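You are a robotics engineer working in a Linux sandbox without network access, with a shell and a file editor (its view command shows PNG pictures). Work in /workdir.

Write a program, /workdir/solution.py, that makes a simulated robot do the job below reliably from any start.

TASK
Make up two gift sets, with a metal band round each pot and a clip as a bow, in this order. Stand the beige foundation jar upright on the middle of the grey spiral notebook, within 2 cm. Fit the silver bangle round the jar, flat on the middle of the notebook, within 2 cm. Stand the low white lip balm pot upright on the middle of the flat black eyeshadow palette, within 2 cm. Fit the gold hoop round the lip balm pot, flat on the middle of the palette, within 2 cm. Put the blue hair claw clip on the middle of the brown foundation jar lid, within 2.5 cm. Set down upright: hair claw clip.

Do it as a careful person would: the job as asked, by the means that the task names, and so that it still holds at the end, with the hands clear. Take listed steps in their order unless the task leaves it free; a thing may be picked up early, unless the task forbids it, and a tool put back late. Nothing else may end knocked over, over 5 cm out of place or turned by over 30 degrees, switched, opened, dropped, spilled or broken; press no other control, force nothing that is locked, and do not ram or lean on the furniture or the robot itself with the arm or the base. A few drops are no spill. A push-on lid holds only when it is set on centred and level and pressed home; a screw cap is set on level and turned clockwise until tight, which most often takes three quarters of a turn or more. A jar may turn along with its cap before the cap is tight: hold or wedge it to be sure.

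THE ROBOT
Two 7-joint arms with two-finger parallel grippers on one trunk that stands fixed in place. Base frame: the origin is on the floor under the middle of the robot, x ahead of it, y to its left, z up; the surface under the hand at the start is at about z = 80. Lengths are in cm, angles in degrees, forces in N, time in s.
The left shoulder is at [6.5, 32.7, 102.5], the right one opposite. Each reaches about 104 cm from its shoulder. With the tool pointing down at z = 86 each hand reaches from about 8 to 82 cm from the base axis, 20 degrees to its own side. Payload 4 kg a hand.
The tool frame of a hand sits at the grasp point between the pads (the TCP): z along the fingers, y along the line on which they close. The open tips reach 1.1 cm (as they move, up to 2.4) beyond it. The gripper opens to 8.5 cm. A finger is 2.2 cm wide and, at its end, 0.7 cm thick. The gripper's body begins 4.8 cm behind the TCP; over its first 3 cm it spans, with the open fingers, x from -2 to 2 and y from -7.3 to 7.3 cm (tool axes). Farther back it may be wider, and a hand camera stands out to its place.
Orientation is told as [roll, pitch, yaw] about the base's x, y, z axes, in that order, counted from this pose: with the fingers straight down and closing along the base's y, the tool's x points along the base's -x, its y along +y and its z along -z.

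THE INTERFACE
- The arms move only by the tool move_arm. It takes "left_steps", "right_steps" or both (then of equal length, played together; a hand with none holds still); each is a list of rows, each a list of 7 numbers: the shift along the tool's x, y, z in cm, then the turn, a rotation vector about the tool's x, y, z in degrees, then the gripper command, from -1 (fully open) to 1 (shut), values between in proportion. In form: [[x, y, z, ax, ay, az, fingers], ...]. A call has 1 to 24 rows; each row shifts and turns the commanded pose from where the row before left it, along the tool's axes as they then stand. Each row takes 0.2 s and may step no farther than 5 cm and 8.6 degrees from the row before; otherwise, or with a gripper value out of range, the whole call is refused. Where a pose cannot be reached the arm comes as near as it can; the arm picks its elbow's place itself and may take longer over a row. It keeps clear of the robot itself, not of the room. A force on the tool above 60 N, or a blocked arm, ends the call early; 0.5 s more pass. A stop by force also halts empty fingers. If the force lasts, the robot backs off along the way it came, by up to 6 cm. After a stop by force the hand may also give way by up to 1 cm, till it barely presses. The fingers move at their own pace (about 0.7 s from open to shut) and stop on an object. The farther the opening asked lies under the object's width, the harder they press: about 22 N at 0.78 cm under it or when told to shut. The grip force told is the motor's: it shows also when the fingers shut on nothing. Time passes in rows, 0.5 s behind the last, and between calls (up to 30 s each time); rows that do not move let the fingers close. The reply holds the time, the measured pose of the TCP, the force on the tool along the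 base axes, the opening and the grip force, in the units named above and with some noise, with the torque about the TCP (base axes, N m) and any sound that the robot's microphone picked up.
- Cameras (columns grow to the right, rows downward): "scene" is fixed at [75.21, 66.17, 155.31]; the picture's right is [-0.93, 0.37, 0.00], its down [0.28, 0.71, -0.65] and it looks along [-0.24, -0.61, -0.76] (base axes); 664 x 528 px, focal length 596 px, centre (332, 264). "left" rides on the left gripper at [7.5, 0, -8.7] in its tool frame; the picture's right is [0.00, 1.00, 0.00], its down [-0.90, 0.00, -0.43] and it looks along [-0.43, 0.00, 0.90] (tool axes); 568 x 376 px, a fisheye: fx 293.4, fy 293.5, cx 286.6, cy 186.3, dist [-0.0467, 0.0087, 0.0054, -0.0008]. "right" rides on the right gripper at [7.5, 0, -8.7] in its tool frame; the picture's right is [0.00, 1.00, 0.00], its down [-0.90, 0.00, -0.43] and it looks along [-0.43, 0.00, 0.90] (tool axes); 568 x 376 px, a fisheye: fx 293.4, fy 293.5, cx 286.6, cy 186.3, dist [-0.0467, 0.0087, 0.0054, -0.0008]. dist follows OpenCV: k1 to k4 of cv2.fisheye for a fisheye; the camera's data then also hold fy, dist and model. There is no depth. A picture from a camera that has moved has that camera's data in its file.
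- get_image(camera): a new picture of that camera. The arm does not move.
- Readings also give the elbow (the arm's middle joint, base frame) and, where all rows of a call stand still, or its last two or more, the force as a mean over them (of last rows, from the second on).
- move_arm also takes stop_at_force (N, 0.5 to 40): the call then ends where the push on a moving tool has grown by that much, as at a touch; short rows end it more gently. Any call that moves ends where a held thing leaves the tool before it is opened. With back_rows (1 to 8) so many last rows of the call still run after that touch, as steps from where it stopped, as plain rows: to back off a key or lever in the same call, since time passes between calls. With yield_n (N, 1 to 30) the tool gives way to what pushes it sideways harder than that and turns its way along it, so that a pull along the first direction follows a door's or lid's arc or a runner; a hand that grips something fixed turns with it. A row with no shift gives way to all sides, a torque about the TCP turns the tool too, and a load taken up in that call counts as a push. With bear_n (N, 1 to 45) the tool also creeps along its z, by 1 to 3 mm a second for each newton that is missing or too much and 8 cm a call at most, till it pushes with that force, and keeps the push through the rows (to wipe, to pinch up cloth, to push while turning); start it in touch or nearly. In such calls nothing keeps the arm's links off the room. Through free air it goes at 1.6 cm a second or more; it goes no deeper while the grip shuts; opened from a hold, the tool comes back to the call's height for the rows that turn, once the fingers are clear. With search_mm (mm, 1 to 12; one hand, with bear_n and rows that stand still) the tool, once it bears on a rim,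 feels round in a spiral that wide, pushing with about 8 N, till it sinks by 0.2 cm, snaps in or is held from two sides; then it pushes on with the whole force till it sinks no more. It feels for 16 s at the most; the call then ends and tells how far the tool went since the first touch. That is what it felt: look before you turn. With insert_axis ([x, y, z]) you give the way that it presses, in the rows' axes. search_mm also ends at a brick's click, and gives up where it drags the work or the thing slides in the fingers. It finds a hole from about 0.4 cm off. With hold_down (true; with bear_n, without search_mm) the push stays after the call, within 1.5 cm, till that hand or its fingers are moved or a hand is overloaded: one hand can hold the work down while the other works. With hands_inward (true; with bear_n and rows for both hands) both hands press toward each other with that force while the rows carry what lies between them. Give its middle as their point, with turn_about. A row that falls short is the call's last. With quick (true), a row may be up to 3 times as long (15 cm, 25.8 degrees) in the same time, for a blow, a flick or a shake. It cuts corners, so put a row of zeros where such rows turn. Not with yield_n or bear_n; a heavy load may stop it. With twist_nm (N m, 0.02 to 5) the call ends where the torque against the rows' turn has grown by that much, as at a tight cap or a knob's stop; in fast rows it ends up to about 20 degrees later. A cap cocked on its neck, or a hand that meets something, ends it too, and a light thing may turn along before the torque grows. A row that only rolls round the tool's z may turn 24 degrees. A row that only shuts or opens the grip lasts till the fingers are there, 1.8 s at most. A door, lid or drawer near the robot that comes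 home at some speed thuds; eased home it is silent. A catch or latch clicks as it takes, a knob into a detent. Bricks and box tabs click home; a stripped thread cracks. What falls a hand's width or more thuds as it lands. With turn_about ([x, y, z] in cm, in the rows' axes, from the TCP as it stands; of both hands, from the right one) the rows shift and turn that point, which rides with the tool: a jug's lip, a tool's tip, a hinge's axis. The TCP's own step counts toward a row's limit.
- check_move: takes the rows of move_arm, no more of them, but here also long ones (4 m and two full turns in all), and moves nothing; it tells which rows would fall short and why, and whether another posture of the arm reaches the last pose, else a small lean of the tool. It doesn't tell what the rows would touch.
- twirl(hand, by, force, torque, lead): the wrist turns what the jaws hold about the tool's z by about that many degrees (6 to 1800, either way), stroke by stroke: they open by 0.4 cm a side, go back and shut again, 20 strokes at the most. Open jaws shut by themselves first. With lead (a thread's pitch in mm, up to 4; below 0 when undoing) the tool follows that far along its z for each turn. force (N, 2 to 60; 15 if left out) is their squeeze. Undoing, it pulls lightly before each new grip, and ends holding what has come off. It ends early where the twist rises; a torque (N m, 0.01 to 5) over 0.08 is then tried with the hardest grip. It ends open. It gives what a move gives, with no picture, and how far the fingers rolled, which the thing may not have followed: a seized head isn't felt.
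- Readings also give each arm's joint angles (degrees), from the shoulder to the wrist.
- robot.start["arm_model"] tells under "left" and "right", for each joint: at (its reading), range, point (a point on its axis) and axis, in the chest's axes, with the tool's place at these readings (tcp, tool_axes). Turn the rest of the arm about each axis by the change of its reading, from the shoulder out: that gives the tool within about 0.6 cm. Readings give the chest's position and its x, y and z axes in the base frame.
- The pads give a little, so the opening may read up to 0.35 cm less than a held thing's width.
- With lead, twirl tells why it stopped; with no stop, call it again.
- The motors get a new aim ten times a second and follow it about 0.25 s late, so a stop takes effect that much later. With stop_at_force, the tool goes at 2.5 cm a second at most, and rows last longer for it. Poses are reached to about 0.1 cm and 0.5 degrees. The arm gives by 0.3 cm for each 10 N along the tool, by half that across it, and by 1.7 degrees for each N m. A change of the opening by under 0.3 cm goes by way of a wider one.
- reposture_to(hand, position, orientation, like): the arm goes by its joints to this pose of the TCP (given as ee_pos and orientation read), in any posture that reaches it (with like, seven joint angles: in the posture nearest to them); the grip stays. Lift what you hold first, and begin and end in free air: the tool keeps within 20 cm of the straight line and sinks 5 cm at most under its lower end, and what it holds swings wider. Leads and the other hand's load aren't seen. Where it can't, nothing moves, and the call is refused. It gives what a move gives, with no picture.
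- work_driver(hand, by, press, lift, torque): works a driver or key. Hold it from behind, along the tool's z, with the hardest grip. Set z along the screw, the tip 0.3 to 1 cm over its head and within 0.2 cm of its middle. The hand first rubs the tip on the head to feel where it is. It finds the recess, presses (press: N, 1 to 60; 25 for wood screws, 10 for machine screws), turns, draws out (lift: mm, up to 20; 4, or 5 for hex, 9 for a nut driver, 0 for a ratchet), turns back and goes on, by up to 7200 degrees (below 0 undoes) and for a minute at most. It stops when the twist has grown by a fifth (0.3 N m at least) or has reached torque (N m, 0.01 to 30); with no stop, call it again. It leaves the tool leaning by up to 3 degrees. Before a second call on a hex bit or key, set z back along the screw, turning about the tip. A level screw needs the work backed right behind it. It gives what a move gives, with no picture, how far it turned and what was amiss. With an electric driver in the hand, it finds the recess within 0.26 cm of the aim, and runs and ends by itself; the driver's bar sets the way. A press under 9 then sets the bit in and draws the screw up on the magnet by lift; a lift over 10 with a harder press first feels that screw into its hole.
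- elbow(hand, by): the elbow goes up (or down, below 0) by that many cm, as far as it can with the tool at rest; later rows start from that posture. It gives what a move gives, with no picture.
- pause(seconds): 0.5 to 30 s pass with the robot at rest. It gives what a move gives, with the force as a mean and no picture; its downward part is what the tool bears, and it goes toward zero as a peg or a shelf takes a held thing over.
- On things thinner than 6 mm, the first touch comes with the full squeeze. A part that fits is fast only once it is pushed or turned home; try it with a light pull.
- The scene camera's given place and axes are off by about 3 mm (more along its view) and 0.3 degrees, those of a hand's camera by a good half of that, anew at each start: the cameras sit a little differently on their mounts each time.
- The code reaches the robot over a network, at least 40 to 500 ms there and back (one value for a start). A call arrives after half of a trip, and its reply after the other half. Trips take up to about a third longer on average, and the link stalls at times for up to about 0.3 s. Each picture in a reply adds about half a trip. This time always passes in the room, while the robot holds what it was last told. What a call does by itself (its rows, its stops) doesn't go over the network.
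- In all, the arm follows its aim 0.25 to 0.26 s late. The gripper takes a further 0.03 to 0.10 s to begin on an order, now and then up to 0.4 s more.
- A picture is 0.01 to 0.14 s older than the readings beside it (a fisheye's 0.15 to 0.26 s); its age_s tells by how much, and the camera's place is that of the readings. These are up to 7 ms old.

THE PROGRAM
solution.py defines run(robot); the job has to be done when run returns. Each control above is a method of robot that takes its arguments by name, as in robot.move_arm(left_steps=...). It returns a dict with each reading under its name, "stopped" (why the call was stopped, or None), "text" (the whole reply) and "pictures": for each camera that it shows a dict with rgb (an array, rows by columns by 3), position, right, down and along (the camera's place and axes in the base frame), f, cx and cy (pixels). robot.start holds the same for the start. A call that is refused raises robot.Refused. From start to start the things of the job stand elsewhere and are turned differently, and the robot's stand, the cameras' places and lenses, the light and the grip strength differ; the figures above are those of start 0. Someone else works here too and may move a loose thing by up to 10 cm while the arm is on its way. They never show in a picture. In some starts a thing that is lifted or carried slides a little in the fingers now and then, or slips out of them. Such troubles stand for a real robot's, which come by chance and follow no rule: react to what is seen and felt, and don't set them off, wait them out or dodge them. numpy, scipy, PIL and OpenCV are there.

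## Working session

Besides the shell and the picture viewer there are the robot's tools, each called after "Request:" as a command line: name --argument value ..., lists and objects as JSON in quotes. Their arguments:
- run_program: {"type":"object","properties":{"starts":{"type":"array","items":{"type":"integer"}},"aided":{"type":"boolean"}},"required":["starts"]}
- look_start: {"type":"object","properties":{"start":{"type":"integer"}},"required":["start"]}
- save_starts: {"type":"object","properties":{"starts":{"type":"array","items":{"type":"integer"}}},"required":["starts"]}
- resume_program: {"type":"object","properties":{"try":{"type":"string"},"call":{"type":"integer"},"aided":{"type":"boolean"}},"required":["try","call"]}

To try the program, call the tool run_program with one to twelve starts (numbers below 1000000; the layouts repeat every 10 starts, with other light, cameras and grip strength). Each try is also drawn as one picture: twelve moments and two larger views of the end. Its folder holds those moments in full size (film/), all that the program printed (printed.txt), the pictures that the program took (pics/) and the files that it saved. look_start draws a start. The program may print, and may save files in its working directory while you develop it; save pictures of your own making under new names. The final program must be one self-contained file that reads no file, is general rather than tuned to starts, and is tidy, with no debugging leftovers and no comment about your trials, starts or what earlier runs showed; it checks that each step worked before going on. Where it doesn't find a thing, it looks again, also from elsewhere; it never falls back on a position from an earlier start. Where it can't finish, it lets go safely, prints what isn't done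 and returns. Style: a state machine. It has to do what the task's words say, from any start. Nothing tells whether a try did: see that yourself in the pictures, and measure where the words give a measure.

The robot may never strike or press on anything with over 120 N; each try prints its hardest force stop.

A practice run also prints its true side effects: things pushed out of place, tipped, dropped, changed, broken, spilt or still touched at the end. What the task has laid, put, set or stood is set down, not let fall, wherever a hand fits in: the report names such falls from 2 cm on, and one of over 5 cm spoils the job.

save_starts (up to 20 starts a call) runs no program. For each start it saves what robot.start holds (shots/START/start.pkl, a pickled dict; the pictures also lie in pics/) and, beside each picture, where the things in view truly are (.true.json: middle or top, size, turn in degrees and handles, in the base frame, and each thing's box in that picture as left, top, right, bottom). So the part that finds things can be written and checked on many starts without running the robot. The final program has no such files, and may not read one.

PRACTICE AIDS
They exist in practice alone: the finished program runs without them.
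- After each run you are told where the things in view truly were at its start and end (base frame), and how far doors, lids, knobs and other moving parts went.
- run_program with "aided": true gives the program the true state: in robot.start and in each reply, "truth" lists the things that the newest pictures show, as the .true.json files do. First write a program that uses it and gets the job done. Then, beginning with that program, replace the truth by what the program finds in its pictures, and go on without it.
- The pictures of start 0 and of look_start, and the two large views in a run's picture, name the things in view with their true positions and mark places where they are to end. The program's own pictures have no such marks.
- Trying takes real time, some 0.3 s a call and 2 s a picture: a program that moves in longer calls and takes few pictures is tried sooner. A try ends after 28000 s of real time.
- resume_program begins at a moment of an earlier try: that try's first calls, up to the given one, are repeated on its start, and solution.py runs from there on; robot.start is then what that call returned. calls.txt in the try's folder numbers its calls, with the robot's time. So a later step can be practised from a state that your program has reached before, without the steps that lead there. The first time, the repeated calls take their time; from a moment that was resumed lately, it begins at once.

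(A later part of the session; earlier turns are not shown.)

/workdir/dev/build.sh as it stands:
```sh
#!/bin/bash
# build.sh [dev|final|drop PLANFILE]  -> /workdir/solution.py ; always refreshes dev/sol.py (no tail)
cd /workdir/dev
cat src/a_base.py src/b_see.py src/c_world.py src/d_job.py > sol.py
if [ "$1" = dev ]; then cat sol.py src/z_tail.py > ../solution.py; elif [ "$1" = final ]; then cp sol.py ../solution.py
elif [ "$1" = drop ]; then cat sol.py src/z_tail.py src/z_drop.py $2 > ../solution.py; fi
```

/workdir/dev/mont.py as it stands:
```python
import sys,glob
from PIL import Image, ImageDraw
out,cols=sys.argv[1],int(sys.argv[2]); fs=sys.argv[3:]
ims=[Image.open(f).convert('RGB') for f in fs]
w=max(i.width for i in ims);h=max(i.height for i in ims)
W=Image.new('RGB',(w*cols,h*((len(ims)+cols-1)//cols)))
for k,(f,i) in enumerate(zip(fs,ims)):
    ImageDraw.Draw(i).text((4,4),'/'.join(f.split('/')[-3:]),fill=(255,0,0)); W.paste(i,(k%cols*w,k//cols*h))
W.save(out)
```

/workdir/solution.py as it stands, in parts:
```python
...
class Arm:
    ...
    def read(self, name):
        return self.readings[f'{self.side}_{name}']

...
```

```bash
cd /workdir/dev; cat src/d_job.py
```

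```text
# ---------------------------------------------------------------------------- the arm

FINGERS_DOWN = np.diag([-1.0, 1.0, -1.0])
HOME = Stance(np.array([42.0, 30.0, 108.0]), 0.0, 35.0)
HOME_JOINTS = [0, 10, 0, 90, 0, 60, 0]
RIGHT_REST = np.array([28.0, -28.0, 108.0])
HOVER = 2.0

# foot: the thing's foot in the tool frame; tilt: of the hand when the thing is level;
# yaw: the thing's, from the hand's heading; width: the fingers' opening on it.
Hold = namedtuple('Hold', 'thing foot tilt yaw width')


class Setback(Exception):
    """Something did not go as planned."""


class Arm:
    """One arm: turns poses into rows and keeps the newest readings."""

    def __init__(self, robot, side):
        self.robot, self.side = robot, side
        self.readings = robot.start
        self.opening = WIDEST
        self.aim = self.pose

    def read(self, name):
        return self.readings[f'{self.side}_{name}']

    @property
    def pose(self):
        turn = Rotation.from_euler('xyz', self.read('orientation'), degrees=True)
        return np.array(self.read('ee_pos')), turn.as_matrix() @ FINGERS_DOWN

    @property
    def stance(self):
        position, axes = self.pose
        heading = bearing(np.cross(UP, axes[:, 1]))
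        return Stance(position, heading, np.degrees(np.arctan2(axes[2, 0], -axes[2, 2])))

    def row(self, shift=(0, 0, 0), turn=(0, 0, 0)):
        return [float(value) for value in (*shift, *turn, 1 - 2 * self.opening / WIDEST)]

    def send(self, rows, **options):
        """Plays rows; returns why they were stopped, if they were."""
        for first in range(0, len(rows), 24):
            steps = {f'{self.side}_steps': rows[first:first + 24]}
            self.readings = self.robot.move_arm(**steps, **options)
            if self.readings['stopped']:
                break
        if self.readings['stopped'] or np.linalg.norm(self.pose[0] - self.aim[0]) > 0.8:
            self.aim = self.pose
        return self.readings['stopped']

    def play(self, poses, pace, **options):
        """Goes through (position, axes) poses by at most pace cm a row."""
        rows = []
        for position, axes in poses:
            shift, current = position - self.aim[0], self.aim[1]
            turn = Rotation.from_matrix(current.T @ axes).as_rotvec(degrees=True)
            count = int(np.ceil(max(np.linalg.norm(shift) / pace, np.linalg.norm(turn) / 8.2, 1)))
            for _ in range(count):
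                rows.append(self.row(current.T @ shift / count, turn / count))
                current = current @ Rotation.from_rotvec(turn / count, degrees=True).as_matrix()
            self.aim = position, axes
        return self.send(rows, **options)

    def go(self, *stances, pace=3.5):
        """Goes through stances in free air."""
        stopped = self.play([(stance.position, stance.axes) for stance in stances], pace)
        if stopped:
            raise Setback(stopped)

    def go_exactly(self, stance):
        self.go(stance, pace=1.0)
        if np.linalg.norm(self.stance.position - stance.position) > 0.6:
            raise Setback('the arm does not reach its goal')

    def rise(self, by):
        self.go(self.stance.moved(by * UP), pace=1.2)

    def lower(self, z, pace):
        """Goes straight down to a height; tells whether a touch ended that sooner."""
        stopped = self.play([(at_height(self.aim[0], z), self.aim[1])], pace, stop_at_force=3)
        if stopped and 'left the tool' in stopped:
            raise Setback(stopped)
        return bool(stopped)

    def set_fingers(self, opening):
        if opening != self.opening:
            self.opening = opening
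            self.send([self.row()])

    def swing_to(self, stance, joints):
        angles = Rotation.from_matrix(stance.axes @ FINGERS_DOWN).as_euler('xyz', degrees=True)
        self.readings = self.robot.reposture_to(hand=self.side, position=stance.position.tolist(),
                                                orientation=angles.tolist(), like=joints)
        self.aim = self.pose

    def keep_elbow_up(self):
        if abs(self.read('joint angles')[2]) > 25:
            try:
                self.readings = self.robot.elbow(hand=self.side, by=30)
            except self.robot.Refused:
                pass

    def settle(self):
        self.readings = self.robot.pause(seconds=0.5)

    @property
    def holding(self):
        return self.read('grasp_force') > 1.5 or self.read('width') > self.opening + 0.4

    def picture(self, cast=None):
        """A picture of the hand's camera; the hand rests first, since pictures come late."""
        self.settle()
        picture = self.robot.get_image(camera=self.side)['pictures'][self.side]
        return View(picture, self.stance, self.read('width'), cast)


# ---------------------------------------------------------------------------- the job

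class State(Enum):
    PREPARE = auto()
    SURVEY = auto()
    CHOOSE = auto()
    FIND = auto()
    APPROACH = auto()
    GRIP = auto()
    CARRY = auto()
    AIM = auto()
    PUT = auto()
    CHECK = auto()
    RECOVER = auto()
    LAY_DOWN = auto()
    LEAVE = auto()
    END = auto()


class Job:
    """The state machine. Each state is the method of its name and returns the next state."""

    MOST_TRIES = 8
    MOST_SETBACKS = 25

    def __init__(self, robot):
        self.robot = robot
        self.arm = Arm(robot, 'left')
        self.camera_offset, self.colour_cast = np.zeros(3), None
        self.table = self.world = self.step = self.stance = self.hold = None
        self.views = []
        self.tries = Counter()
        self.finished, self.missing = set(), set()
        self.setbacks = self.repeats = 0

    def run(self):
        state = State.PREPARE
        while state is not State.END:
            try:
                state = getattr(self, state.name.lower())()
            except (Setback, self.robot.Refused) as setback:
                print(f'Setback in {state.name}: {setback}')
                self.setbacks += 1
                if state is State.LEAVE:
                    break
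                going_on = self.world and self.setbacks < self.MOST_SETBACKS
                state = State.RECOVER if going_on else State.LEAVE
        for step in STEPS:
            if step not in self.finished:
                print(f'Not done: {step.words}.')
        if self.finished == set(STEPS):
            print('Both gift sets are made up.')

    def in_place(self, step):
        return not self.missing & {step.thing, step.host} and self.world.in_place(step)

    def repeat(self, state, complaint):
        """Goes back to a state, though not for ever."""
        self.repeats += 1
        if self.repeats > 4:
            raise Setback(complaint)
        return state

    # -- moving and looking

    def travel(self, goal):
        """Takes the hand, and what it holds, to a stance by a free way."""
        start, body, load = self.arm.stance, hand_points(self.arm.read('width')), None
        if self.hold:
            load = self.hold.thing
            body = np.vstack([body, (self.load_hull() - start.position) @ start.axes])
        way = self.world.route(start, goal, body, load)
        pace, climbing = (2.3, 1.2) if load else (3.5, 2.0)
        if way[0].position[2] > start.position[2] + 0.5:
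            self.arm.go(way[0], pace=climbing)
            self.check_hold()
        if load or way[-1].position[2] > goal.position[2] + 0.5:
            self.arm.go(*way, pace=pace)
            self.check_hold()
            self.arm.go(goal, pace=climbing)
        else:
            self.arm.go(*way[:-1], goal, pace=pace)
        self.check_hold()
        self.arm.keep_elbow_up()

    def look(self):
        view = self.arm.picture(self.colour_cast)
        view.correct(self.camera_offset)
        return view

    def glance(self, point, earlier=(), height=24):
        """Looks down on a point from a place that the earlier views did not have."""
        self.travel(self.world.viewpoint(point, height, self.arm.opening, self.arm.stance.heading,
                                         [view.origin for view in earlier]))
        view = self.look()
        self.world.carve(view)
        return view

    def sweep_stances(self):
        """Stances along the table's front edge, as far as the arm reaches, from left to right."""
        stances = []
        for along in np.arange(13, (self.table.high - self.table.low)[0] + 13, 12):
            position = self.table.point(along, -2) + 23 * UP
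            stance = min((Stance(position, self.table.heading + 5, tilt) for tilt in (35, 30, 42)),
                         key=Stance.strain)
            if stance.strain() < 2:
                stances.append(stance)
        return stances[::-1]

    def look_over_back(self):
        depth = (self.table.high - self.table.low)[1]
        return [self.glance(self.table.point(along, 0.7 * depth), height=30) for along in (16, 32)]

    def search_table(self, things, views):
        """Looks for things all over the part of the table that the views cover."""
        centre = np.mean([view.origin for view in views], 0) + 12 * toward(self.table.heading)
        for thing in things:
            if self.world.search(thing, views, centre, 42):
                self.missing.discard(thing)
            else:
                self.missing.add(thing)

    def seek(self, thing):
        """Finds a thing afresh: from up to three sides where it last was, then everywhere."""
        self.views = []
        if thing in self.world.places:
            for _ in range(3):
                self.views.append(self.glance(self.world.places[thing].foot, self.views))
                if self.world.track(thing, self.views):
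                    self.missing.discard(thing)
                    return
        self.views = []
        for stance in self.sweep_stances():
            self.travel(stance.moved(-2 * (self.tries[self.step] % 3) * UP))
            self.views.append(self.look())
        self.views += self.look_over_back()
        self.search_table([thing], self.views)
        if thing in self.missing:
            self.tries[self.step] += 2
            raise Setback(f'the {thing.name} is not to be seen')

    def read_clasp(self, views):
        """Takes the direction of its clasp as the yaw of the step's thing, if that is a band."""
        thing = self.step.thing
        if thing.form == 'band':
            place = self.world.places[thing]
            self.world.note(thing, place._replace(yaw=clasp_direction(thing, views, place.foot)))

    # -- holding

    def load_place(self):
        stance = self.arm.stance
        return Place(stance.placed(self.hold.foot), stance.heading + self.hold.yaw)

    def load_hull(self):
        place = self.load_place()
        return place.foot + self.hold.thing.hull(place.yaw)

    def check_hold(self):
        if not self.hold:
            return
        thing, width = self.hold.thing, self.arm.read('width')
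        if not self.arm.holding:
            raise Setback(f'the {thing.name} has slipped out')
        if abs(width - self.hold.width) > 0.4:
            self.hold = self.hold._replace(foot=self.hold.foot + (0, 0, 1.5), width=width)
            raise Setback(f'the {thing.name} has slid in the fingers')

    def measure_band(self, view):
        """Corrects the hold by how the view shows the band to lie in the fingers."""
        stance, foot = self.arm.stance, self.load_place().foot
        sightings = {}
        for pitch in range(-30, 31, 10):
            plane = Stance(None, stance.heading, pitch).axes.T * [[1], [-1], [-1]]
            sightings[pitch] = best_match(self.hold.thing, [view], foot, 0.9, 0.05, [0], axes=plane)
        pitch = max(sightings, key=lambda angle: sightings[angle].score * (1 - abs(angle) / 80))
        if sightings[pitch].score < 0.15:
            raise Setback(f'the {self.hold.thing.name} lies askew in the fingers')
        foot = stance.axes.T @ (sightings[pitch].foot - stance.position)
        self.hold = self.hold._replace(foot=foot, tilt=self.hold.tilt - pitch)

    def target(self):
        """Where the foot of the step's thing belongs."""
        return at_height(self.world.top(self.step.host), self.world.top(self.step.seat)[2])

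    def set_down(self, stance):
        """Lowers the load till its seat takes it and lets go; False if that is not what it feels."""
        thing, z = self.hold.thing, stance.position[2]
        if thing.form == 'band':
            if self.arm.lower(z + 0.9, 0.5):
                return False
            # A band is let go just above its seat, since the fingertips reach as deep as it does.
            self.arm.lower(z + 0.2, 0.25)
        elif not self.arm.lower(z - 2.5, 0.25):
            return False
        self.check_hold()
        place = self.load_place()
        self.arm.set_fingers(thing.grip.opening)
        seat = stance.placed(self.hold.foot)[2]
        self.world.note(thing, place._replace(foot=at_height(place.foot, seat)))
        self.hold = None
        self.arm.rise(3)
        return True

    # -- states

    def prepare(self):
        right = Arm(self.robot, 'right')
        right.play([(RIGHT_REST, right.aim[1])], 4.0)
        self.arm.swing_to(HOME, HOME_JOINTS)
        self.views = [self.arm.picture()]
        self.table = Table(self.views)
        return State.SURVEY

    def survey(self):
        for stance in self.sweep_stances():
            self.arm.go(stance)
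            self.views.append(self.arm.picture())
        self.camera_offset = camera_offset(self.views)
        self.colour_cast = np.median([view.cast for view in self.views], 0)
        for view in self.views:
            view.correct(self.camera_offset)
        self.table = Table(self.views)
        self.world = World(self.table)
        for view in self.views:
            self.world.carve(view)
        self.search_table([NOTEBOOK, PALETTE], self.views)
        self.views += self.look_over_back()
        self.search_table([thing for thing in THINGS if thing not in self.world.places], self.views)
        return State.CHOOSE

    def choose(self):
        self.finished = {step for step in self.finished if self.in_place(step)}
        for step in STEPS:
            ready = all(other in self.finished for other in STEPS if other.thing is step.host)
            if ready and step not in self.finished and self.tries[step] < self.MOST_TRIES:
                self.step, self.repeats = step, 0
                self.tries[step] += 1
                return State.FIND
        return State.LEAVE

    def find(self):
        thing, host = self.step.thing, self.step.host
        if host in self.missing or host not in self.world.places:
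            self.seek(host)
            return State.CHOOSE
        self.arm.set_fingers(thing.grip.opening)
        self.seek(thing)
        self.read_clasp(self.views[-1:])
        return State.CHECK if self.in_place(self.step) else State.APPROACH

    def approach(self):
        thing = self.step.thing
        stance, cost = self.world.grasp(thing, self.world.top(self.step.host))
        if cost > 12:
            raise Setback(f'the hand has no room to grip the {thing.name}')
        before = self.world.places[thing]
        self.travel(stance.moved(max(3, thing.height - thing.grip.gap + 1.5) * UP))
        if thing.height > 3 and self.arm.lower(stance.position[2] + 3, 0.5):
            raise Setback(f'the fingers met something above the {thing.name}')
        view = self.look()
        if not self.world.confirm(thing, [view]):
            raise Setback(f'the {thing.name} is no longer where it was')
        if apart(self.world.places[thing].foot, before.foot) > 0.6:
            self.views = [view]
            self.read_clasp(self.views)
            return self.repeat(State.APPROACH, f'the {thing.name} does not stay in its place')
        self.read_clasp([self.views[-1], view])
        place = self.world.places[thing]
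        turn = (place.yaw - before.yaw + 15) % 30 - 15
        heading = stance.heading + (turn if thing.form == 'band' else turn / 2)
        self.stance = grasp_stance(thing, place.foot, heading, stance.tilt)
        return State.GRIP

    def grip(self):
        thing, z = self.step.thing, self.stance.position[2]
        place, band = self.world.places[thing], thing.form == 'band'
        self.arm.go_exactly(self.stance.moved((1.5 if band else 3) * UP))
        self.arm.lower(z - 0.5 if band else z, 0.5)
        if self.arm.stance.position[2] > z + 0.6:
            raise Setback(f'the fingers met something beside the {thing.name}')
        self.arm.set_fingers(thing.width - (1.5 if band else 1.0))
        width, stance = self.arm.read('width'), self.arm.stance
        if abs(width - thing.width) > 0.5:
            raise Setback(f'the fingers missed the {thing.name}')
        if band and width > thing.width - 0.11 and self.repeats < 2:
            # The fingers sit on two corners of the wire, where it can twist out.
            self.arm.set_fingers(thing.grip.opening)
            self.arm.rise(1.5)
            self.stance = grasp_stance(thing, place.foot, stance.heading + 12, self.stance.tilt)
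            return self.repeat(State.GRIP, f'the {thing.name} offers no sound grip')
        foot = stance.axes.T @ (place.foot - stance.position) * [1, 0, 1]
        self.hold = Hold(thing, foot, self.stance.tilt, place.yaw - stance.heading, width)
        self.repeats = 0
        del self.world.places[thing]
        return State.CARRY

    def carry(self):
        thing, host, foot = self.step.thing, self.step.host, self.target()
        # A clip would hide its host from the camera, so the hand first stops short of it.
        entry = (5.5 if thing.form == 'clip' else 0, self.world.top(host)[2] - foot[2] + HOVER)
        self.stance = self.world.setting(self.hold, foot, entry, self.arm.stance.heading, [host])
        self.travel(self.stance.backed(*entry))
        return State.AIM

    def aim(self):
        thing, host, before = self.step.thing, self.step.host, self.target()
        view = self.look()
        self.check_hold()
        if thing.form == 'band':
            self.measure_band(view)
        else:
            view = view.without([self.load_hull()])
        if not self.world.confirm(host, [view]) and host.form == 'pot':
            self.missing.add(host)
            raise Setback(f'the {host.name} is no longer where it was')
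        if apart(self.target(), before) > 1 or self.hold.tilt != self.stance.tilt:
            return self.repeat(State.CARRY, f'the {thing.name} cannot be lined up')
        return State.PUT

    def put(self):
        thing, foot = self.step.thing, self.target()
        stance = Stance.bringing(self.hold.foot, foot, self.stance.heading, self.hold.tilt)
        above = stance.moved((self.world.top(self.step.host)[2] - foot[2] + HOVER) * UP)
        self.arm.go_exactly(above)
        self.check_hold()
        if self.set_down(stance):
            return State.CHECK
        self.arm.go(above, pace=1.0)
        return self.repeat(State.CARRY, f'the {thing.name} does not go into its place')

    def check(self):
        thing, host, seat = self.step[:3]
        self.seek(thing)
        # The clip hides the lid that it stands on; the bangle tells if the jar has been pushed.
        for other in (BANGLE, NOTEBOOK) if thing is CLIP else {host, seat}:
            if other in self.world.places:
                self.world.track(other, self.views)
        if self.in_place(self.step):
            self.finished.add(self.step)
        return State.CHOOSE

    def recover(self):
        self.arm.settle()
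        self.arm.aim = self.arm.pose
        if self.hold and self.arm.holding:
            return State.LAY_DOWN
        if self.hold:
            foot = self.load_place().foot
            self.world.places[self.hold.thing] = Place(at_height(foot, TABLE))
            self.missing.add(self.hold.thing)
            self.hold = None
        elif self.arm.holding:
            self.arm.set_fingers(self.step.thing.grip.opening)
        self.arm.rise(np.clip(TABLE + 12 - self.arm.stance.position[2], 0, 8))
        return State.CHOOSE

    def lay_down(self):
        thing = self.hold.thing
        foot = self.world.free_spot(thing, self.load_place().foot)
        stance = self.world.setting(self.hold, foot, (0, HOVER), self.arm.stance.heading, [])
        self.travel(stance.backed(0, HOVER))
        if not self.set_down(stance) and not self.set_down(self.arm.stance):
            raise Setback(f'the {thing.name} cannot be laid down')
        return State.CHOOSE

    def leave(self):
        if self.hold and self.arm.holding:
            self.arm.lower(TABLE, 0.4)
            self.arm.set_fingers(self.hold.thing.grip.opening)
        self.hold = None
        if self.world:
            self.travel(HOME)
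        return State.END


def run(robot):
    Job(robot).run()
```

```bash
cd /workdir/dev; ./build.sh final; python -c "import ast;ast.parse(open('/workdir/solution.py').read())"; cat src/z_tail.py src/z_drop.py plan1.py; cat t14.py; cat h.py; cat ed.py
```

```text
# ======================= development tracing (not part of the final program)
import json as _json, time as _time, builtins as _b, traceback as _tb
_LOG = []; _T = {}; _S = {'state': '', 'job': None}
def _tr(*a):
    open('trace.txt', 'a').write(' '.join(str(x) for x in a) + '\n')
def print(*a):
    t = ' '.join(str(x) for x in a); _tr('!!', t)
    j = _S['job']; _b.print('[%s %.0fs] ' % (j.step.thing.name.split()[-1] if j and j.step else '', j.arm.readings['t'] if j else 0) + t[:130])
def _r(x, n=2): return np.round(np.asarray(x, float), n).tolist()
def _wrap(cls, name, after):
    f = getattr(cls, name)
    def g(self, *a, **k):
        out = f(self, *a, **k); after(self, out, *a, **k); return out
    setattr(cls, name, g)
def _sent(s, out, rows, **k):
    st = s.stance; txt = [l for l in s.readings['text'].split('\n') if 'sound' in l or 'heard' in l or 'short' in l]
    _tr('  mv', len(rows), k or '', 't', s.readings['t'], _r(st.position), 'h%.0f t%.0f' % st[1:], 'err', _r(st.position - s.aim[0]), 'q', np.round(s.read('joint angles')).astype(int).tolist(), 'F', s.read('force'), 'w', s.read('width'), s.read('grasp_force'), (out or '')[:100], txt or '')
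_wrap(Arm, 'send', _sent)
def _true(th):
    t = _T.get({'hoop': 'hoop earring', 'spiral notebook': 'notebook cover'}.get(th.name, th.name))
    if not t: return None, None
    c = np.array(t['centre'])
    if th is CLIP: c[:2] += 0.6 * toward(t['yaw'] + 90)[:2]
    return c, t
def _acc(s, out, th, place, least):
    c, t = _true(th)
    _tr('  see', th.name, 'OK' if out else 'no', '%.2f' % place.score, _r(place.foot), 'yaw %.0f' % place.yaw, '' if c is None else 'err %s tilt %s yaw %s z %s' % (_r((place.foot - c)[:2]), t.get('tilt'), t.get('yaw'), t.get('foot_top_z')))
_wrap(World, 'accept', _acc)
_wrap(World, 'grasp', lambda s, out, th, goal: _tr('  grasp', th.name, _r(out[0].position), 'h%.0f t%.0f' % out[0][1:], 'cost %.2f' % out[1], 'yaw %.0f' % s.places[th].yaw))
_wrap(Job, 'measure_band', lambda s, out, v: _tr('  band', _r(s.hold.foot), 'tilt', s.hold.tilt, 'true', (lambda c, t: '' if c is None else (_r(s.arm.stance.axes.T @ (c - s.hold.thing.height / 2 * UP - s.arm.stance.position)), t['tilt']))(*_true(s.hold.thing))))
def _state(name):
    f = getattr(Job, name)
    def g(self):
        _S['state'] = name; _S['job'] = self; t = _time.process_time()
        _tr('==', name.upper(), self.step.thing.name if self.step else '', 't', self.arm.readings['t'], 'cpu %.0f' % t)
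        return f(self)
    setattr(Job, name, g)
for _s in State:
    if _s is not State.END: _state(_s.name.lower())
class _Robot:
    def __init__(s, r): s._r = r
    def __getattr__(s, n): return getattr(s._r, n)
    def get_image(s, camera):
        out = s._r.get_image(camera=camera); j = _S['job']; seen = out.get('truth', [])
        for t in seen:
            if t['name'] == 'hair claw clip' and t['size'][0] < 4: continue
            _T[t['name']] = t
        p, R = j.arm.pose; h = j.hold
        _LOG.append(dict(tag=_S['state'] + (' ' + j.step.thing.name if j.step else ''), cam=camera, seen=seen, truth=dict(_T), p=p.tolist(), R=R.tolist(), w=j.arm.read('width'), off=_r(j.camera_offset, 3),
                         places={k.name: [_r(v.foot), float(v.yaw)] for k, v in j.world.places.items()} if j.world else {}, hold=h and [h.thing.name, _r(h.foot), float(h.tilt), float(h.yaw)]))
        _json.dump(_LOG, open('log.json', 'w')); _tr('  pic', len(_LOG) - 1)
        return out
def run(robot):
    job = Job(_Robot(robot))
    try: job.run()
    finally:
        if job.world: np.save('heights.npy', job.world.heights().astype(np.float16))
        _tr('END', job.arm.readings['t'], _time.process_time())


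# ======================= deliberate drops, to exercise the recovery (development only)
_DROP = {}
_play = Arm.play
def _drop_play(self, poses, pace, **k):
    j = _S['job']
    if not (j and j.hold and not k and _S['state'] in ('carry', 'put') and _DROP.get(j.hold.thing)):
        return _play(self, poses, pace, **k)
    th = j.hold.thing; d, zmin = _DROP[th][0]
    if len(poses) == 1:
        n = max(1, int(np.ceil(np.linalg.norm(poses[0][0] - self.aim[0]) / pace)))
        poses = [(self.aim[0] + (poses[0][0] - self.aim[0]) * (i + 1) / n, poses[0][1]) for i in range(n)]
    feet = [p + R @ j.hold.foot for p, R in poses]
    idx = [i for i, f in enumerate(feet) if apart(f, j.target()) < d and f[2] > zmin]
    if not idx:
        return _play(self, poses, pace)
    i = idx[0]; _DROP[th].pop(0); rows = []; keep = self.opening
    self.send = lambda r, **k: rows.extend(r)
    if i: _play(self, poses[:i], pace)
    self.opening = th.width + 0.5
    _play(self, [poses[i]], pace)
    del self.send
    rows = rows + [self.row()] * 3
    while len(rows) > 24:
        self.send(rows[:-8][:24]); rows = rows[len(rows[:-8][:24]):]
    self.send(rows); self.opening = keep; self.send([self.row()])
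    _tr('  DROP', th.name, 'd %.1f' % apart(feet[i], j.target()), 'z %.1f' % feet[i][2])
    return 'test drop'
Arm.play = _drop_play
_run = run
def run(robot):
    rng = np.random.default_rng(int(abs(robot.start['left_force'][0]) * 1000 + robot.start['pictures']['left']['rgb'][::40, ::40].sum()))
    _DROP.update(PLAN(rng))
    _run(robot)
Job.MOST_TRIES = 4
def PLAN(r):
    return {JAR: [(r.uniform(9, 32), 0)], POT: [(r.uniform(3, 12), 0)],
            BANGLE: [(r.uniform(3, 7), 0), (r.uniform(2, 6), 0)], HOOP: [(r.uniform(4, 8), 0), (r.uniform(2, 6), 0)],
            CLIP: [(r.uniform(7, 20), 0), (r.uniform(3, 6), 86)]}
from h import *
import re,os,pickle
def cases(prefix):
    for d in sorted(glob.glob('/workdir/runs/%s*'%prefix)):
        r=os.path.basename(d); L=runlog(r); lines=open(d+'/trace.txt').read().split('\n')
        for i,l in enumerate(lines):
            if 'DROP' not in l: continue
            name=l.split('DROP ')[1].split(' d ')[0]
            k=next((int(x.split()[1]) for x in lines[i:] if x.startswith('  pic')),None)
            if k is None: continue
            ks=[k]
            while ks[-1]+1<len(L) and L[ks[-1]+1]['tag'] in('find '+name,'approach '+name) and len(ks)<3: ks.append(ks[-1]+1)
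            yield r,[t for t in THINGS if t.name==name][0],ks
def truth_in(L,ks,th):
    for k in ks:
        s=[s for s in L[k]['seen'] if s['name']==tname(th) and not(th is CLIP and max(s['size'])<4)]
        if s: return s[0]
_W={}
def world_at(r,k):
    if r not in _W: _W.clear(); _W[r]=world_of(r)
    L,V,W,mk=_W[r]; W.places={}
    for kk in (8,k):
        for n,(f,y) in L[kk]['places'].items(): W.note([t for t in THINGS if t.name==n][0],Place(np.array(f),y))
    return L,W,mk
if __name__=='__main__':
  ims=[]
  for r,th,ks in cases(sys.argv[1]):
    if th.form!='band' or r.endswith('40') and ks[0]!=36: continue
    L,W,mk=world_at(r,ks[0]); t=truth_in(L,ks,th); V=W.unhidden(th,[mk(k) for k in ks[:2]]); c=np.array(L[ks[0]]['places'][th.name][0])
    t0=time.time()
    flat=max((locate(th,V,at_height(c,z),14,a) for z,a in W.seats(th)),key=lambda p:p.score)
    lean=max(W.leaning_places(th,V,c,14),key=lambda p:p.score,default=flat)
    tc=np.array(t['centre']); e=lambda p:np.round(p.foot+p.up*th.looks.face-tc,1).tolist()
    print(r[-2:],ks,th.name,'true tilt',min(t['tilt'],180-t['tilt']),'| flat %.2f'%flat.score,e(flat),'| lean %.2f'%lean.score,e(lean),'tilt %.0f'%np.degrees(np.arccos(lean.up[2])),'%.0fs'%(time.time()-t0),flush=True)
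import sys,time; sys.path.insert(0,'/workdir/dev')
from lib import load, runlog, Image, json, glob, pickle
from data import RUNS, tpos
from sol import *
import sol
NAMES={'hoop':'hoop earring'}
def tname(th): return NAMES.get(th.name,th.name)
def stance_of(p,R):
    R=np.array(R); return Stance(np.array(p),bearing(np.cross(UP,R[:,1])),np.degrees(np.arctan2(R[2,0],-R[2,2])))
def view_of(e,cast=None):
    v=View(load(e['file']),stance_of(e['p'],e['R']),e["w"],cast); v.e=e; return v
def true_xy(T,th):
    if th is NOTEBOOK and 'notebook cover' in T: return np.array(T['notebook cover']['centre'])
    return tpos(T,tname(th))
def show(H,marks=(),scale=3):
    im=cv2.applyColorMap(np.clip(np.sqrt(np.maximum(H-80,0)/45)*255,0,255).astype(np.uint8),cv2.COLORMAP_TURBO)[...,::-1]
    im=np.ascontiguousarray(cv2.resize(im,None,fx=scale,fy=scale,interpolation=cv2.INTER_NEAREST))
    for P,col in marks:
        for q in np.atleast_2d(P):
            i,j=((q[:2]-GRID[0,0,:2])/CELL+0.5)*scale; cv2.circle(im,(int(j),int(i)),0,col,-1)
    return im[::-1,::-1][40*scale:205*scale,65*scale:255*scale]
def survey(run):
    log=[e for e in runlog(run) if e['cam']=='left']
    V=[view_of(e) for e in log if e['tag']=='home' or e['tag'].startswith('survey')]
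    t0=Table(V[:1]); off=camera_offset(V[:6])
    for v in V: v.correct(off)
    t=Table(V[:6]); W=World(t)
    for v in V: W.carve(v)
    return log,V,t0,t,W,off
def world_of(run):
    """Replays the survey of a run of the real program."""
    L=runlog(run); n=[i for i,e in enumerate(L) if e['tag'] in('prepare','survey')]
    V=[view_of(L[i]) for i in n[:-2]]; cast=np.median([v.cast for v in V],0); off=np.array(L[n[-1]]['off'])
    def mk(i):
        v=view_of(L[i],cast); v.correct(off); return v
    for v in V: v.correct(off)
    t=Table(V); W=World(t); V+=[mk(i) for i in n[-2:]]
    for v in V: W.carve(v)
    return L,V,W,mk
def sub(f,a,b):
    f='/workdir/dev/src/'+f; s=open(f).read(); assert s.count(a)==1,(f,a,s.count(a)); open(f,'w').write(s.replace(a,b))
def between(f,a,b,new):
    f='/workdir/dev/src/'+f; s=open(f).read(); i=s.index(a); j=s.index(b,i); open(f,'w').write(s[:i]+new+s[j:])
```

Request:
run_program --starts '[48,49]'

```text
start 48: the program ran to its end; ended at 318 s after 171 calls; force stops 0; side effects: none; picture: runs/014_start48/film.png
truly, at the start (base frame, cm): foundation jar middle [73.5, 33.9, 82.8], turned -120.0 degrees; spiral notebook middle [48.5, -1.7, 80.7], turned -135.0 degrees; bangle middle [69.7, -7.1, 80.2], turned -26.0 degrees; lip balm pot middle [71.6, 29.3, 81.1], turned -125.0 degrees; eyeshadow palette middle [55.5, 18.0, 80.4], turned -135.0 degrees; hoop earring middle [77.3, -0.8, 80.2], turned -175.0 degrees; hair claw clip middle [66.5, 16.6, 81.6], turned -125.0 degrees; foundation jar lid middle [73.5, 33.9, 84.7], turned -120.0 degrees; notebook cover middle [49.2, -1.8, 81.0], turned to -0.0 degrees (shut 0.0, open 180.0); eyeshadow palette lid middle [55.5, 18.1, 81.3], turned to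 -0.0 degrees (shut 0.0, open 120.0); hair claw jaw middle [67.6, 15.9, 81.4], turned to -0.0 degrees (shut 0.0, open 50.0)
truly, at the end (base frame, cm): foundation jar middle [49.0, -1.9, 83.9], turned -118.0 degrees; spiral notebook middle [48.5, -1.7, 80.7], turned -135.0 degrees; bangle middle [49.0, -1.7, 81.3], turned -61.0 degrees; lip balm pot middle [55.6, 18.3, 82.6], turned -127.0 degrees; eyeshadow palette middle [55.5, 18.0, 80.4], turned -135.0 degrees; hoop earring middle [55.6, 18.3, 81.7], turned -148.0 degrees; hair claw clip middle [49.0, -1.1, 88.7], turned 171.0 degrees; foundation jar lid middle [49.0, -1.9, 85.8], turned -118.0 degrees; lip balm pot lid middle [55.6, 18.3, 83.6], turned -127.0 degrees; eyeshadow palette lid middle [55.5, 18.1, 81.3], turned to -0.0 degrees (shut 0.0, open 120.0); perfume bottle cap middle [67.2, 24.4, 85.9], turned -120.0 degrees; perfume bottle middle [67.2, 24.4, 83.1], turned -120.0 degrees; hair cream tube middle [75.7, 24.4, 96.7], turned -117.0 degrees; hair claw jaw middle [48.8, -2.4, 88.5], turned to -0.0 degrees (shut 0.0, open 50.0); hair claw clip middle [68.9, 20.1, 81.2], turned -147.0 degrees; hair claw jaw middle [69.4, 19.2, 80.9], turned to -0.0 degrees (shut 0.0, open 50.0)
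truly, parts that move: notebook cover turns from 0 (shut) to 180 (open) degrees: -0 at the start, -0 to -0 on the way, -0 at the end; eyeshadow palette lid turns from 0 (shut) to 120 (open) degrees: -0 at the start, -0 to -0 on the way, -0 at the end; hair claw jaw turns from 0 (shut) to 50 (open) degrees: -0 at the start, -0 to -0 on the way, -0 at the end; hair claw jaw turns from 0 (shut) to 50 (open) degrees: -0 at the start, -0 to -0 on the way, -0 at the end; hair claw jaw turns from 0 (shut) to 50 (open) degrees: -0 at the start, -0 to -0 on the way, -0 at the end; hair claw jaw turns from 0 (shut) to 50 (open) degrees: -0 at the start, -0 to -0 on the way, -0 at the end; trinket box lid turns from 0 (shut) to 110 (open) degrees: 21.8 at the start, 21.8 to 21.8 on the way, 21.8 at the end; hair cream tube flip lid turns from 0 (shut) to 150 (open) degrees: -0 at the start, -0 to -0 on the way, -0 at the end
Setback in CARRY: stopped in row 8 (left hand): the held thing left the tool; the commanded pose is now the measured one
Both gift sets are made up.

start 49: the program ran to its end; ended at 333 s after 151 calls; force stops 0; side effects: none; picture: runs/014_start49/film.png
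truly, at the start (base frame, cm): foundation jar middle [73.5, 33.9, 82.8], turned -120.0 degrees; spiral notebook middle [56.8, -9.9, 80.7], turned 131.0 degrees; bangle middle [66.7, 5.4, 80.2], turned 53.0 degrees; lip balm pot middle [71.6, 29.3, 81.1], turned -125.0 degrees; eyeshadow palette middle [55.5, 18.0, 80.4], turned -135.0 degrees; hoop earring middle [75.6, -2.6, 80.2], turned 5.0 degrees; hair claw clip middle [66.6, 16.6, 81.6], turned -125.0 degrees; foundation jar lid middle [73.5, 33.9, 84.7], turned -120.0 degrees; perfume bottle cap middle [67.2, 24.4, 85.9], turned -120.0 degrees; hair cream tube middle [75.7, 24.4, 96.7], turned -117.0 degrees; notebook cover middle [56.6, -10.6, 81.0], turned to -0.0 degrees (shut 0.0, open 180.0); perfume bottle middle [67.2, 24.4, 83.1], turned -120.0 degrees; eyeshadow palette lid middle [55.5, 18.0, 81.3], turned to -0.0 degrees (shut 0.0, open 120.0); lip balm pot lid middle [71.6, 29.3, 82.1], turned -125.0 degrees; hair claw clip middle [68.9, 20.0, 81.2], turned -147.0 degrees; cologne bottle cap middle [81.9, 27.2, 90.2], turned -115.0 degrees
truly, at the end (base frame, cm): foundation jar middle [56.7, -10.6, 83.9], turned -121.0 degrees; spiral notebook middle [56.8, -9.9, 80.7], turned 131.0 degrees; bangle middle [56.7, -10.6, 81.3], turned 55.0 degrees; lip balm pot middle [55.5, 18.1, 82.6], turned -127.0 degrees; eyeshadow palette middle [55.5, 18.0, 80.4], turned -135.0 degrees; hoop earring middle [55.4, 18.1, 81.7], turned -11.0 degrees; hair claw clip middle [57.0, -10.0, 88.7], turned 165.0 degrees; foundation jar lid middle [56.7, -10.6, 85.8], turned -121.0 degrees; lip balm pot lid middle [55.5, 18.1, 83.6], turned -127.0 degrees; eyeshadow palette lid middle [55.5, 18.0, 81.3], turned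 to -0.0 degrees (shut 0.0, open 120.0); perfume bottle cap middle [67.2, 24.4, 85.9], turned -120.0 degrees; perfume bottle middle [67.2, 24.4, 83.1], turned -120.0 degrees; hair cream tube middle [75.7, 24.4, 96.7], turned -117.0 degrees; hair claw jaw middle [56.6, -11.3, 88.5], turned to -0.0 degrees (shut 0.0, open 50.0); hair claw clip middle [68.9, 20.0, 81.2], turned -147.0 degrees; hair claw jaw middle [69.4, 19.1, 80.9], turned to -0.0 degrees (shut 0.0, open 50.0)
truly, parts that move: notebook cover turns from 0 (shut) to 180 (open) degrees: -0 at the start, -0 to -0 on the way, -0 at the end; eyeshadow palette lid turns from 0 (shut) to 120 (open) degrees: -0 at the start, -0 to -0 on the way, -0 at the end; hair claw jaw turns from 0 (shut) to 50 (open) degrees: -0 at the start, -0 to -0 on the way, -0 at the end; hair claw jaw turns from 0 (shut) to 50 (open) degrees: -0 at the start, -0 to -0 on the way, -0 at the end; hair claw jaw turns from 0 (shut) to 50 (open) degrees: -0 at the start, -0 to -0 on the way, -0 at the end; hair claw jaw turns from 0 (shut) to 50 (open) degrees: -0 at the start, -0 to -0 on the way, -0 at the end; hair claw jaw turns from 0 (shut) to 50 (open) degrees: -0 at the start, -0 to -0 on the way, -0 at the end; trinket box lid turns from 0 (shut) to 110 (open) degrees: 21.8 at the start, 21.8 to 21.8 on the way, 21.8 at the end
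Both gift sets are made up.
```

View /workdir/runs/014_start48/film.png

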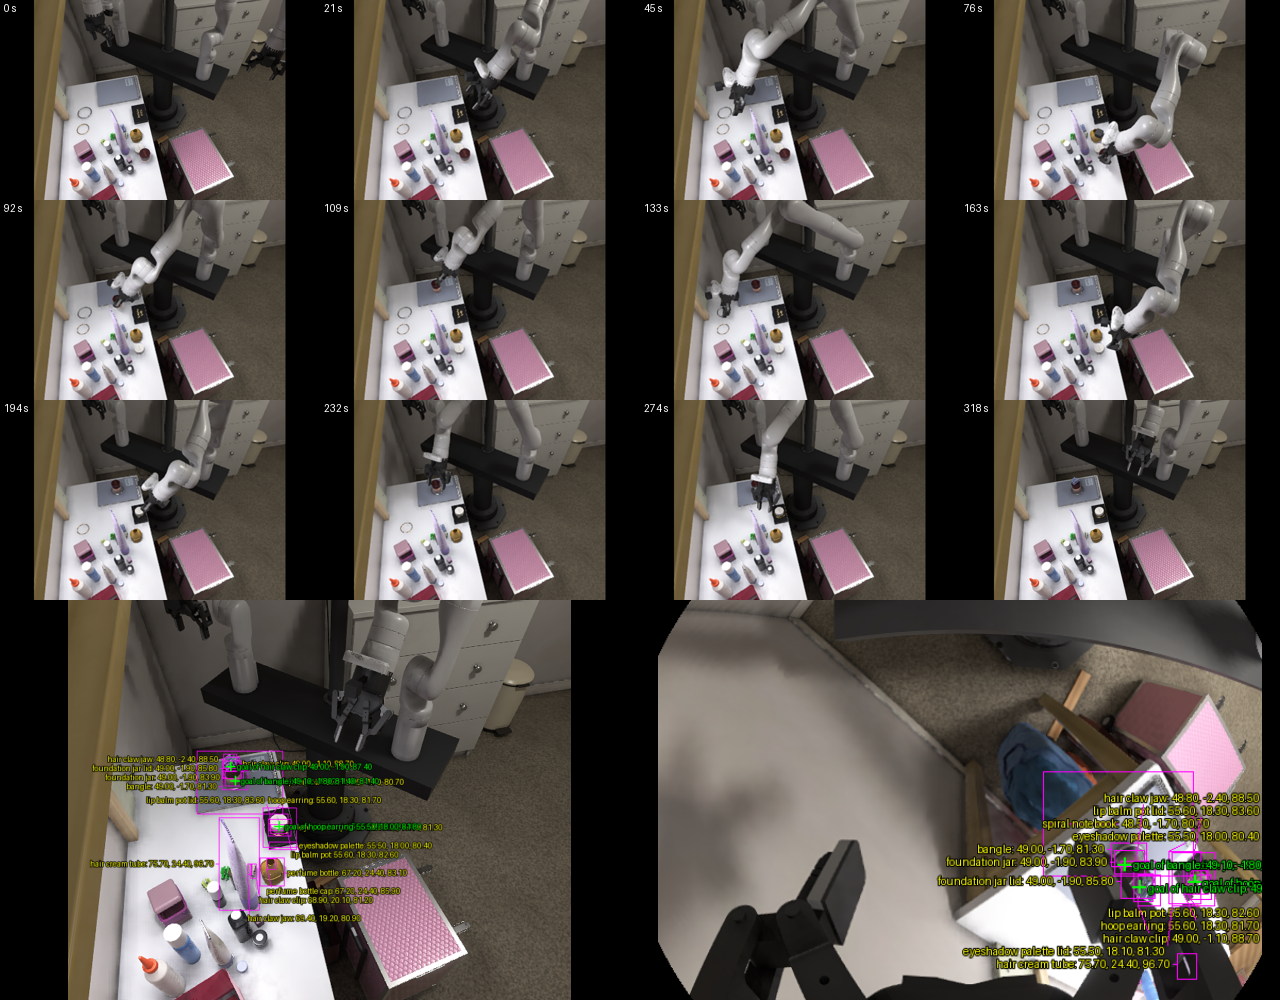

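```bash
cd /workdir/dev; python drops.py 013 2>&1 | cut -c1-220 | head -90
```

```text
--- start40
jar  d 26.8 z 83.3 pic 10 -> dist 9.3 tilt 0 z [80.0, 85.6] | carry
bangle  d 4.3 z 88.9 pic 16 -> dist 14.1 tilt 0 z [80.0, 80.5] | carry
bangle  d 3.1 z 88.9 pic 19 -> dist 8.4 tilt 180 z [80.0, 80.5] | carry
pot  d 8.0 z 83.3 pic 26 -> dist 28.7 tilt 0 z [80.0, 82.2] | carry
hoop  d 4.6 z 85.9 pic 32 -> dist 5.3 tilt 0 z [80.0, 80.3] | carry;CARRY: stopped in row 6;carry
hoop  d 1.5 z 85.9 pic 36 -> dist 1.6 tilt 38 z [79.5, 84.4] | GRIP: the fingers missed the
clip  d 15.7 z 81.2 pic 41 -> dist 18.4 tilt 0 z [80.0, 83.2] | carry
clip  d 5.5 z 86.8 pic 43 -> dist 6.2 tilt 0 z [81.5, 84.7] | GRIP: the fingers met something;GRIP: the fingers met something;fit the hoop round the;put the hair claw clip
--- start41
jar  d 24.4 z 83.3 pic 10 -> dist 17.0 tilt 0 z [80.0, 85.6] | carry
bangle  d 5.1 z 88.9 pic 19 -> dist 6.3 tilt 0 z [81.1, 81.6] | GRIP: the fingers met something;GRIP: the fingers met something
pot  d 4.2 z 83.3 pic 25 -> dist 8.4 tilt 0 z [80.0, 82.2] | carry
hoop  d 3.7 z 85.9 pic 31 -> dist 6.8 tilt 0 z [80.0, 80.3] | carry
hoop  d 2.3 z 85.9 pic 34 -> dist 9.6 tilt 158 z [79.7, 82.8] | carry;carry;AIM: the lip balm pot
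clip  d 17.2 z 81.2 pic 48 -> dist 19.8 tilt 0 z [80.0, 83.2] | LAY_DOWN: the hair claw clip;carry
clip  d 3.5 z 89.1 pic 51 -> dist 4.5 tilt 0 z [81.1, 84.2] | GRIP: the fingers met something;GRIP: the fingers met something;fit the bangle round the;put the hair claw cli
--- start42
jar  d 23.2 z 81.2 pic 10 -> dist 23.4 tilt 0 z [80.0, 85.6] | carry
bangle  d 2.4 z 88.9 pic 16 -> dist 4.1 tilt 61 z [80.6, 88.2] | APPROACH: the bangle is no;carry
bangle  d 1.0 z 88.9 pic 21 -> dist 7.0 tilt 180 z [81.1, 81.6] | carry
pot  d 4.3 z 83.3 pic 28 -> dist 6.4 tilt 0 z [80.0, 82.2] | carry
hoop  d 5.4 z 85.9 pic 35 -> dist 12.3 tilt 0 z [80.0, 80.3] | carry
hoop  d 1.3 z 85.8 pic 37 -> dist 8.1 tilt 16 z [79.7, 82.3] | GRIP: the arm does not;carry;carry
clip  d 16.5 z 81.2 pic 47 -> dist 17.4 tilt 0 z [80.0, 83.2] | carry
clip  d 3.7 z 89.1 pic 50 -> dist 6.2 tilt 94 z [82.2, 83.5] | GRIP: the fingers missed the;GRIP: the fingers missed the;put the hair claw clip
--- start43
jar  d 28.0 z 83.3 pic 10 -> dist 23.3 tilt 0 z [80.0, 85.6] | carry
bangle  d 6.6 z 88.9 pic 16 -> dist 9.1 tilt 16 z [80.0, 82.6] | GRIP: the fingers met something;GRIP: the fingers met something;GRIP: the fingers met something
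pot  d 4.4 z 83.3 pic 25 -> dist 7.5 tilt 30 z [79.7, 84.2] | carry
hoop  d 6.5 z 85.9 pic 33 -> dist 8.4 tilt 0 z [80.0, 80.3] | carry
hoop  d 4.5 z 85.9 pic 35 -> dist 6.9 tilt 0 z [80.0, 80.3] | carry;AIM: the lip balm pot
clip  d 13.2 z 82.9 pic 50 -> dist 13.9 tilt 0 z [80.0, 83.2] | GRIP: the fingers met something;GRIP: the fingers met something;carry
--- start44
jar  d 8.6 z 83.3 pic 10 -> dist 16.2 tilt 90 z [79.2, 85.5] | FIND: the foundation jar is
pot  d 3.2 z 83.3 pic 22 -> dist 9.4 tilt 0 z [80.0, 82.2] | LAY_DOWN: the lip balm pot;carry
hoop  d 2.5 z 85.9 pic 29 -> dist 5.7 tilt 12 z [80.2, 82.3] | GRIP: the fingers met something;GRIP: the fingers met something;GRIP: the fingers met something;stand the foun
--- start45
jar  d 24.7 z 83.3 pic 10 -> dist 22.7 tilt 0 z [80.0, 85.6] | carry
bangle  d 4.6 z 88.9 pic 16 -> dist 6.5 tilt 0 z [81.1, 81.6] | GRIP: the fingers met something;GRIP: the fingers met something;GRIP: the fingers met something
pot  d 4.3 z 83.3 pic 24 -> dist 9.8 tilt 0 z [80.0, 82.2] | carry
hoop  d 2.4 z 85.9 pic 34 -> dist 5.6 tilt 16 z [79.7, 82.3] | carry
hoop  d 3.1 z 85.9 pic 38 -> dist 12.4 tilt 0 z [80.0, 80.3] | carry
clip  d 16.1 z 81.2 pic 45 -> dist 19.5 tilt 0 z [80.0, 83.2] | LAY_DOWN: the hair claw clip;carry;carry
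clip  d 3.7 z 89.1 pic 49 -> dist 5.2 tilt 94 z [82.2, 83.5] | 
--- start46
jar  d 20.5 z 82.7 pic 10 -> dist 17.3 tilt 0 z [80.0, 85.6] | carry
bangle  d 2.8 z 88.9 pic 16 -> dist 4.3 tilt 58 z [79.9, 88.8] | APPROACH: the bangle is no;APPROACH: the bangle is no;FIND: the bangle is not
pot  d 7.4 z 83.3 pic 33 -> None | carry
hoop  d 5.0 z 85.9 pic 39 -> dist 6.6 tilt 20 z [80.0, 82.4] | carry
hoop  d 2.4 z 85.9 pic 42 -> dist 8.7 tilt 0 z [80.0, 80.3] | carry;AIM: the lip balm pot
clip  d 7.6 z 82.9 pic 55 -> dist 7.7 tilt 0 z [81.1, 84.2] | LAY_DOWN: the hair claw clip;APPROACH: the hair claw clip;carry
clip  d 3.7 z 89.1 pic 60 -> dist 6.8 tilt 94 z [82.2, 83.5] | APPROACH: the hand has no;fit the bangle round the;fit the hoop round the;put the hair claw clip
--- start47
jar  d 22.5 z 83.3 pic 10 -> dist 8.6 tilt 0 z [81.1, 86.7] | carry
bangle  d 4.5 z 88.9 pic 16 -> dist 6.0 tilt 0 z [81.1, 81.6] | GRIP: the fingers met something;GRIP: the fingers met something;GRIP: the fingers met something
pot  d 7.2 z 83.3 pic 27 -> dist 8.6 tilt 0 z [80.0, 82.2] | carry
hoop  d 5.5 z 85.9 pic 33 -> dist 6.9 tilt 0 z [80.0, 80.3] | carry
hoop  d 2.3 z 85.9 pic 35 -> dist 6.6 tilt 15 z [79.7, 82.1] | carry;carry
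clip  d 10.0 z 82.9 pic 43 -> dist 11.2 tilt 22 z [79.9, 84.4] | GRIP: the fingers met something;carry
clip  d 2.7 z 89.1 pic 48 -> dist 8.7 tilt 94 z [80.9, 82.3] | GRIP: the fingers missed the;fit the bangle round the;put the hair claw clip
```

```bash
cd /workdir/dev; echo "bangle scores in CHECK:"; for d in /workdir/runs/012*; do awk '/^== CHECK bangle/{f=1;next} /^==/{f=0} f&&/see bangle/{printf "%s ", $4}' $d/trace.txt; done; echo; echo "hoop in CHECK:";  for d in /workdir/runs/012*; do awk '/^== CHECK hoop/{f=1;next} /^==/{f=0} f&&/see hoop/{printf "%s ", $4}' $d/trace.txt; done; echo; echo "bangle FIND:"; for d in /workdir/runs/012*; do awk '/^== FIND bangle/{f=1;next} /^==/{f=0} f&&/see bangle/{printf "%s ", $4}' $d/trace.txt; done; echo; python t14.py 013; cat pics.py
```

```text
bangle scores in CHECK:
0.30 0.30 0.30 0.30 0.29 0.25 0.34 0.28 0.26 0.30 
hoop in CHECK:
0.24 0.21 0.35 0.32 0.31 0.28 0.37 0.44 0.43 0.41 
bangle FIND:
0.60 0.44 0.56 0.68 0.51 0.62 0.64 0.03 0.03 0.59 0.60 0.57 0.58 0.46 0.37 0.72 
40 [36, 37, 38] hoop true tilt 38 | flat 0.47 [-1.0, 0.3, -0.2] | lean 0.47 [-0.7, 0.1, 0.6] tilt 26 9s
41 [19, 20, 21] bangle true tilt 0 | flat 0.30 [-2.0, 13.4, 0.5] | lean 0.28 [-0.1, 0.0, -0.4] tilt 11 10s
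41 [31, 32, 33] hoop true tilt 0 | flat 0.50 [-0.2, 0.4, -0.0] | lean 0.48 [-0.3, 0.4, 0.2] tilt 5 9s
41 [34, 35, 36] hoop true tilt 22 | flat 0.39 [0.7, 0.2, -1.1] | lean 0.58 [0.1, 0.3, -0.5] tilt 13 9s
42 [16, 17, 18] bangle true tilt 61 | flat 0.14 [-7.2, 12.0, -4.2] | lean 0.13 [-4.1, -1.0, -0.9] tilt 31 8s
42 [21, 22, 23] bangle true tilt 0 | flat 0.32 [-0.2, 0.0, 0.0] | lean 0.32 [-0.2, 0.0, 0.1] tilt 0 7s
42 [35, 36, 37] hoop true tilt 0 | flat 0.46 [-0.2, 0.2, -0.0] | lean 0.06 [13.0, 10.6, 4.4] tilt 80 11s
42 [37, 38, 39] hoop true tilt 16 | flat 0.27 [0.1, -0.1, -0.8] | lean 0.46 [-0.2, 0.4, 0.0] tilt 16 9s
43 [16, 17, 18] bangle true tilt 16 | flat 0.32 [-0.2, -0.2, -1.0] | lean 0.28 [-0.4, -0.0, -1.0] tilt 0 9s
43 [33, 34, 35] hoop true tilt 0 | flat 0.45 [-0.3, 0.3, -0.0] | lean 0.43 [0.0, 0.2, 0.1] tilt 3 9s
43 [35, 36] hoop true tilt 0 | flat 0.46 [-0.2, 0.4, -0.0] | lean 0.43 [-0.3, 0.3, 0.0] tilt 2 7s
44 [29, 30, 31] hoop true tilt 12 | flat 0.39 [-0.1, 0.1, -1.0] | lean 0.48 [-0.1, -0.0, -0.4] tilt 13 8s
45 [16, 17, 18] bangle true tilt 0 | flat 0.27 [0.4, 0.2, 0.0] | lean 0.27 [0.2, 0.3, -0.4] tilt 10 7s
45 [34, 35, 36] hoop true tilt 16 | flat 0.38 [0.2, -0.3, -0.8] | lean 0.49 [0.1, 0.1, 0.1] tilt 18 7s
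45 [38, 39, 40] hoop true tilt 0 | flat 0.63 [0.1, -0.0, -0.0] | lean 0.63 [0.0, 0.1, 0.1] tilt 3 7s
46 [16, 17, 18] bangle true tilt 58 | flat 0.16 [-12.1, 10.2, -4.2] | lean 0.31 [0.0, -0.1, 0.1] tilt 61 6s
46 [39, 40, 41] hoop true tilt 20 | flat 0.35 [0.0, -0.1, -1.0] | lean 0.01 [-3.4, 6.0, 3.1] tilt 82 7s
46 [42, 43, 44] hoop true tilt 0 | flat 0.55 [0.1, -0.1, -0.0] | lean 0.57 [0.0, -0.1, 0.3] tilt 6 7s
47 [16, 17, 18] bangle true tilt 0 | flat 0.35 [-0.2, -0.1, 0.0] | lean 0.30 [-0.3, 0.1, 0.1] tilt 0 6s
47 [33, 34, 35] hoop true tilt 0 | flat 0.55 [-0.1, 0.2, -0.0] | lean 0.55 [-0.1, 0.2, -0.0] tilt 0 8s
47 [35, 36, 37] hoop true tilt 15 | flat 0.41 [0.2, -0.1, -0.8] | lean 0.54 [-0.0, 0.2, 0.1] tilt 16 9s
import sys; sys.path.insert(0,'/workdir/dev')
from lib import *
import subprocess
r=sys.argv[1]; L=runlog(r); idx=[int(a) for a in sys.argv[2:]]
for i in idx: print(i,L[i]['tag'],L[i]['file'][-12:])
subprocess.run(['python','/workdir/dev/mont.py','/workdir/v/a.png','3' if len(idx)>4 else '2',*[L[i]['file'] for i in idx]])
```

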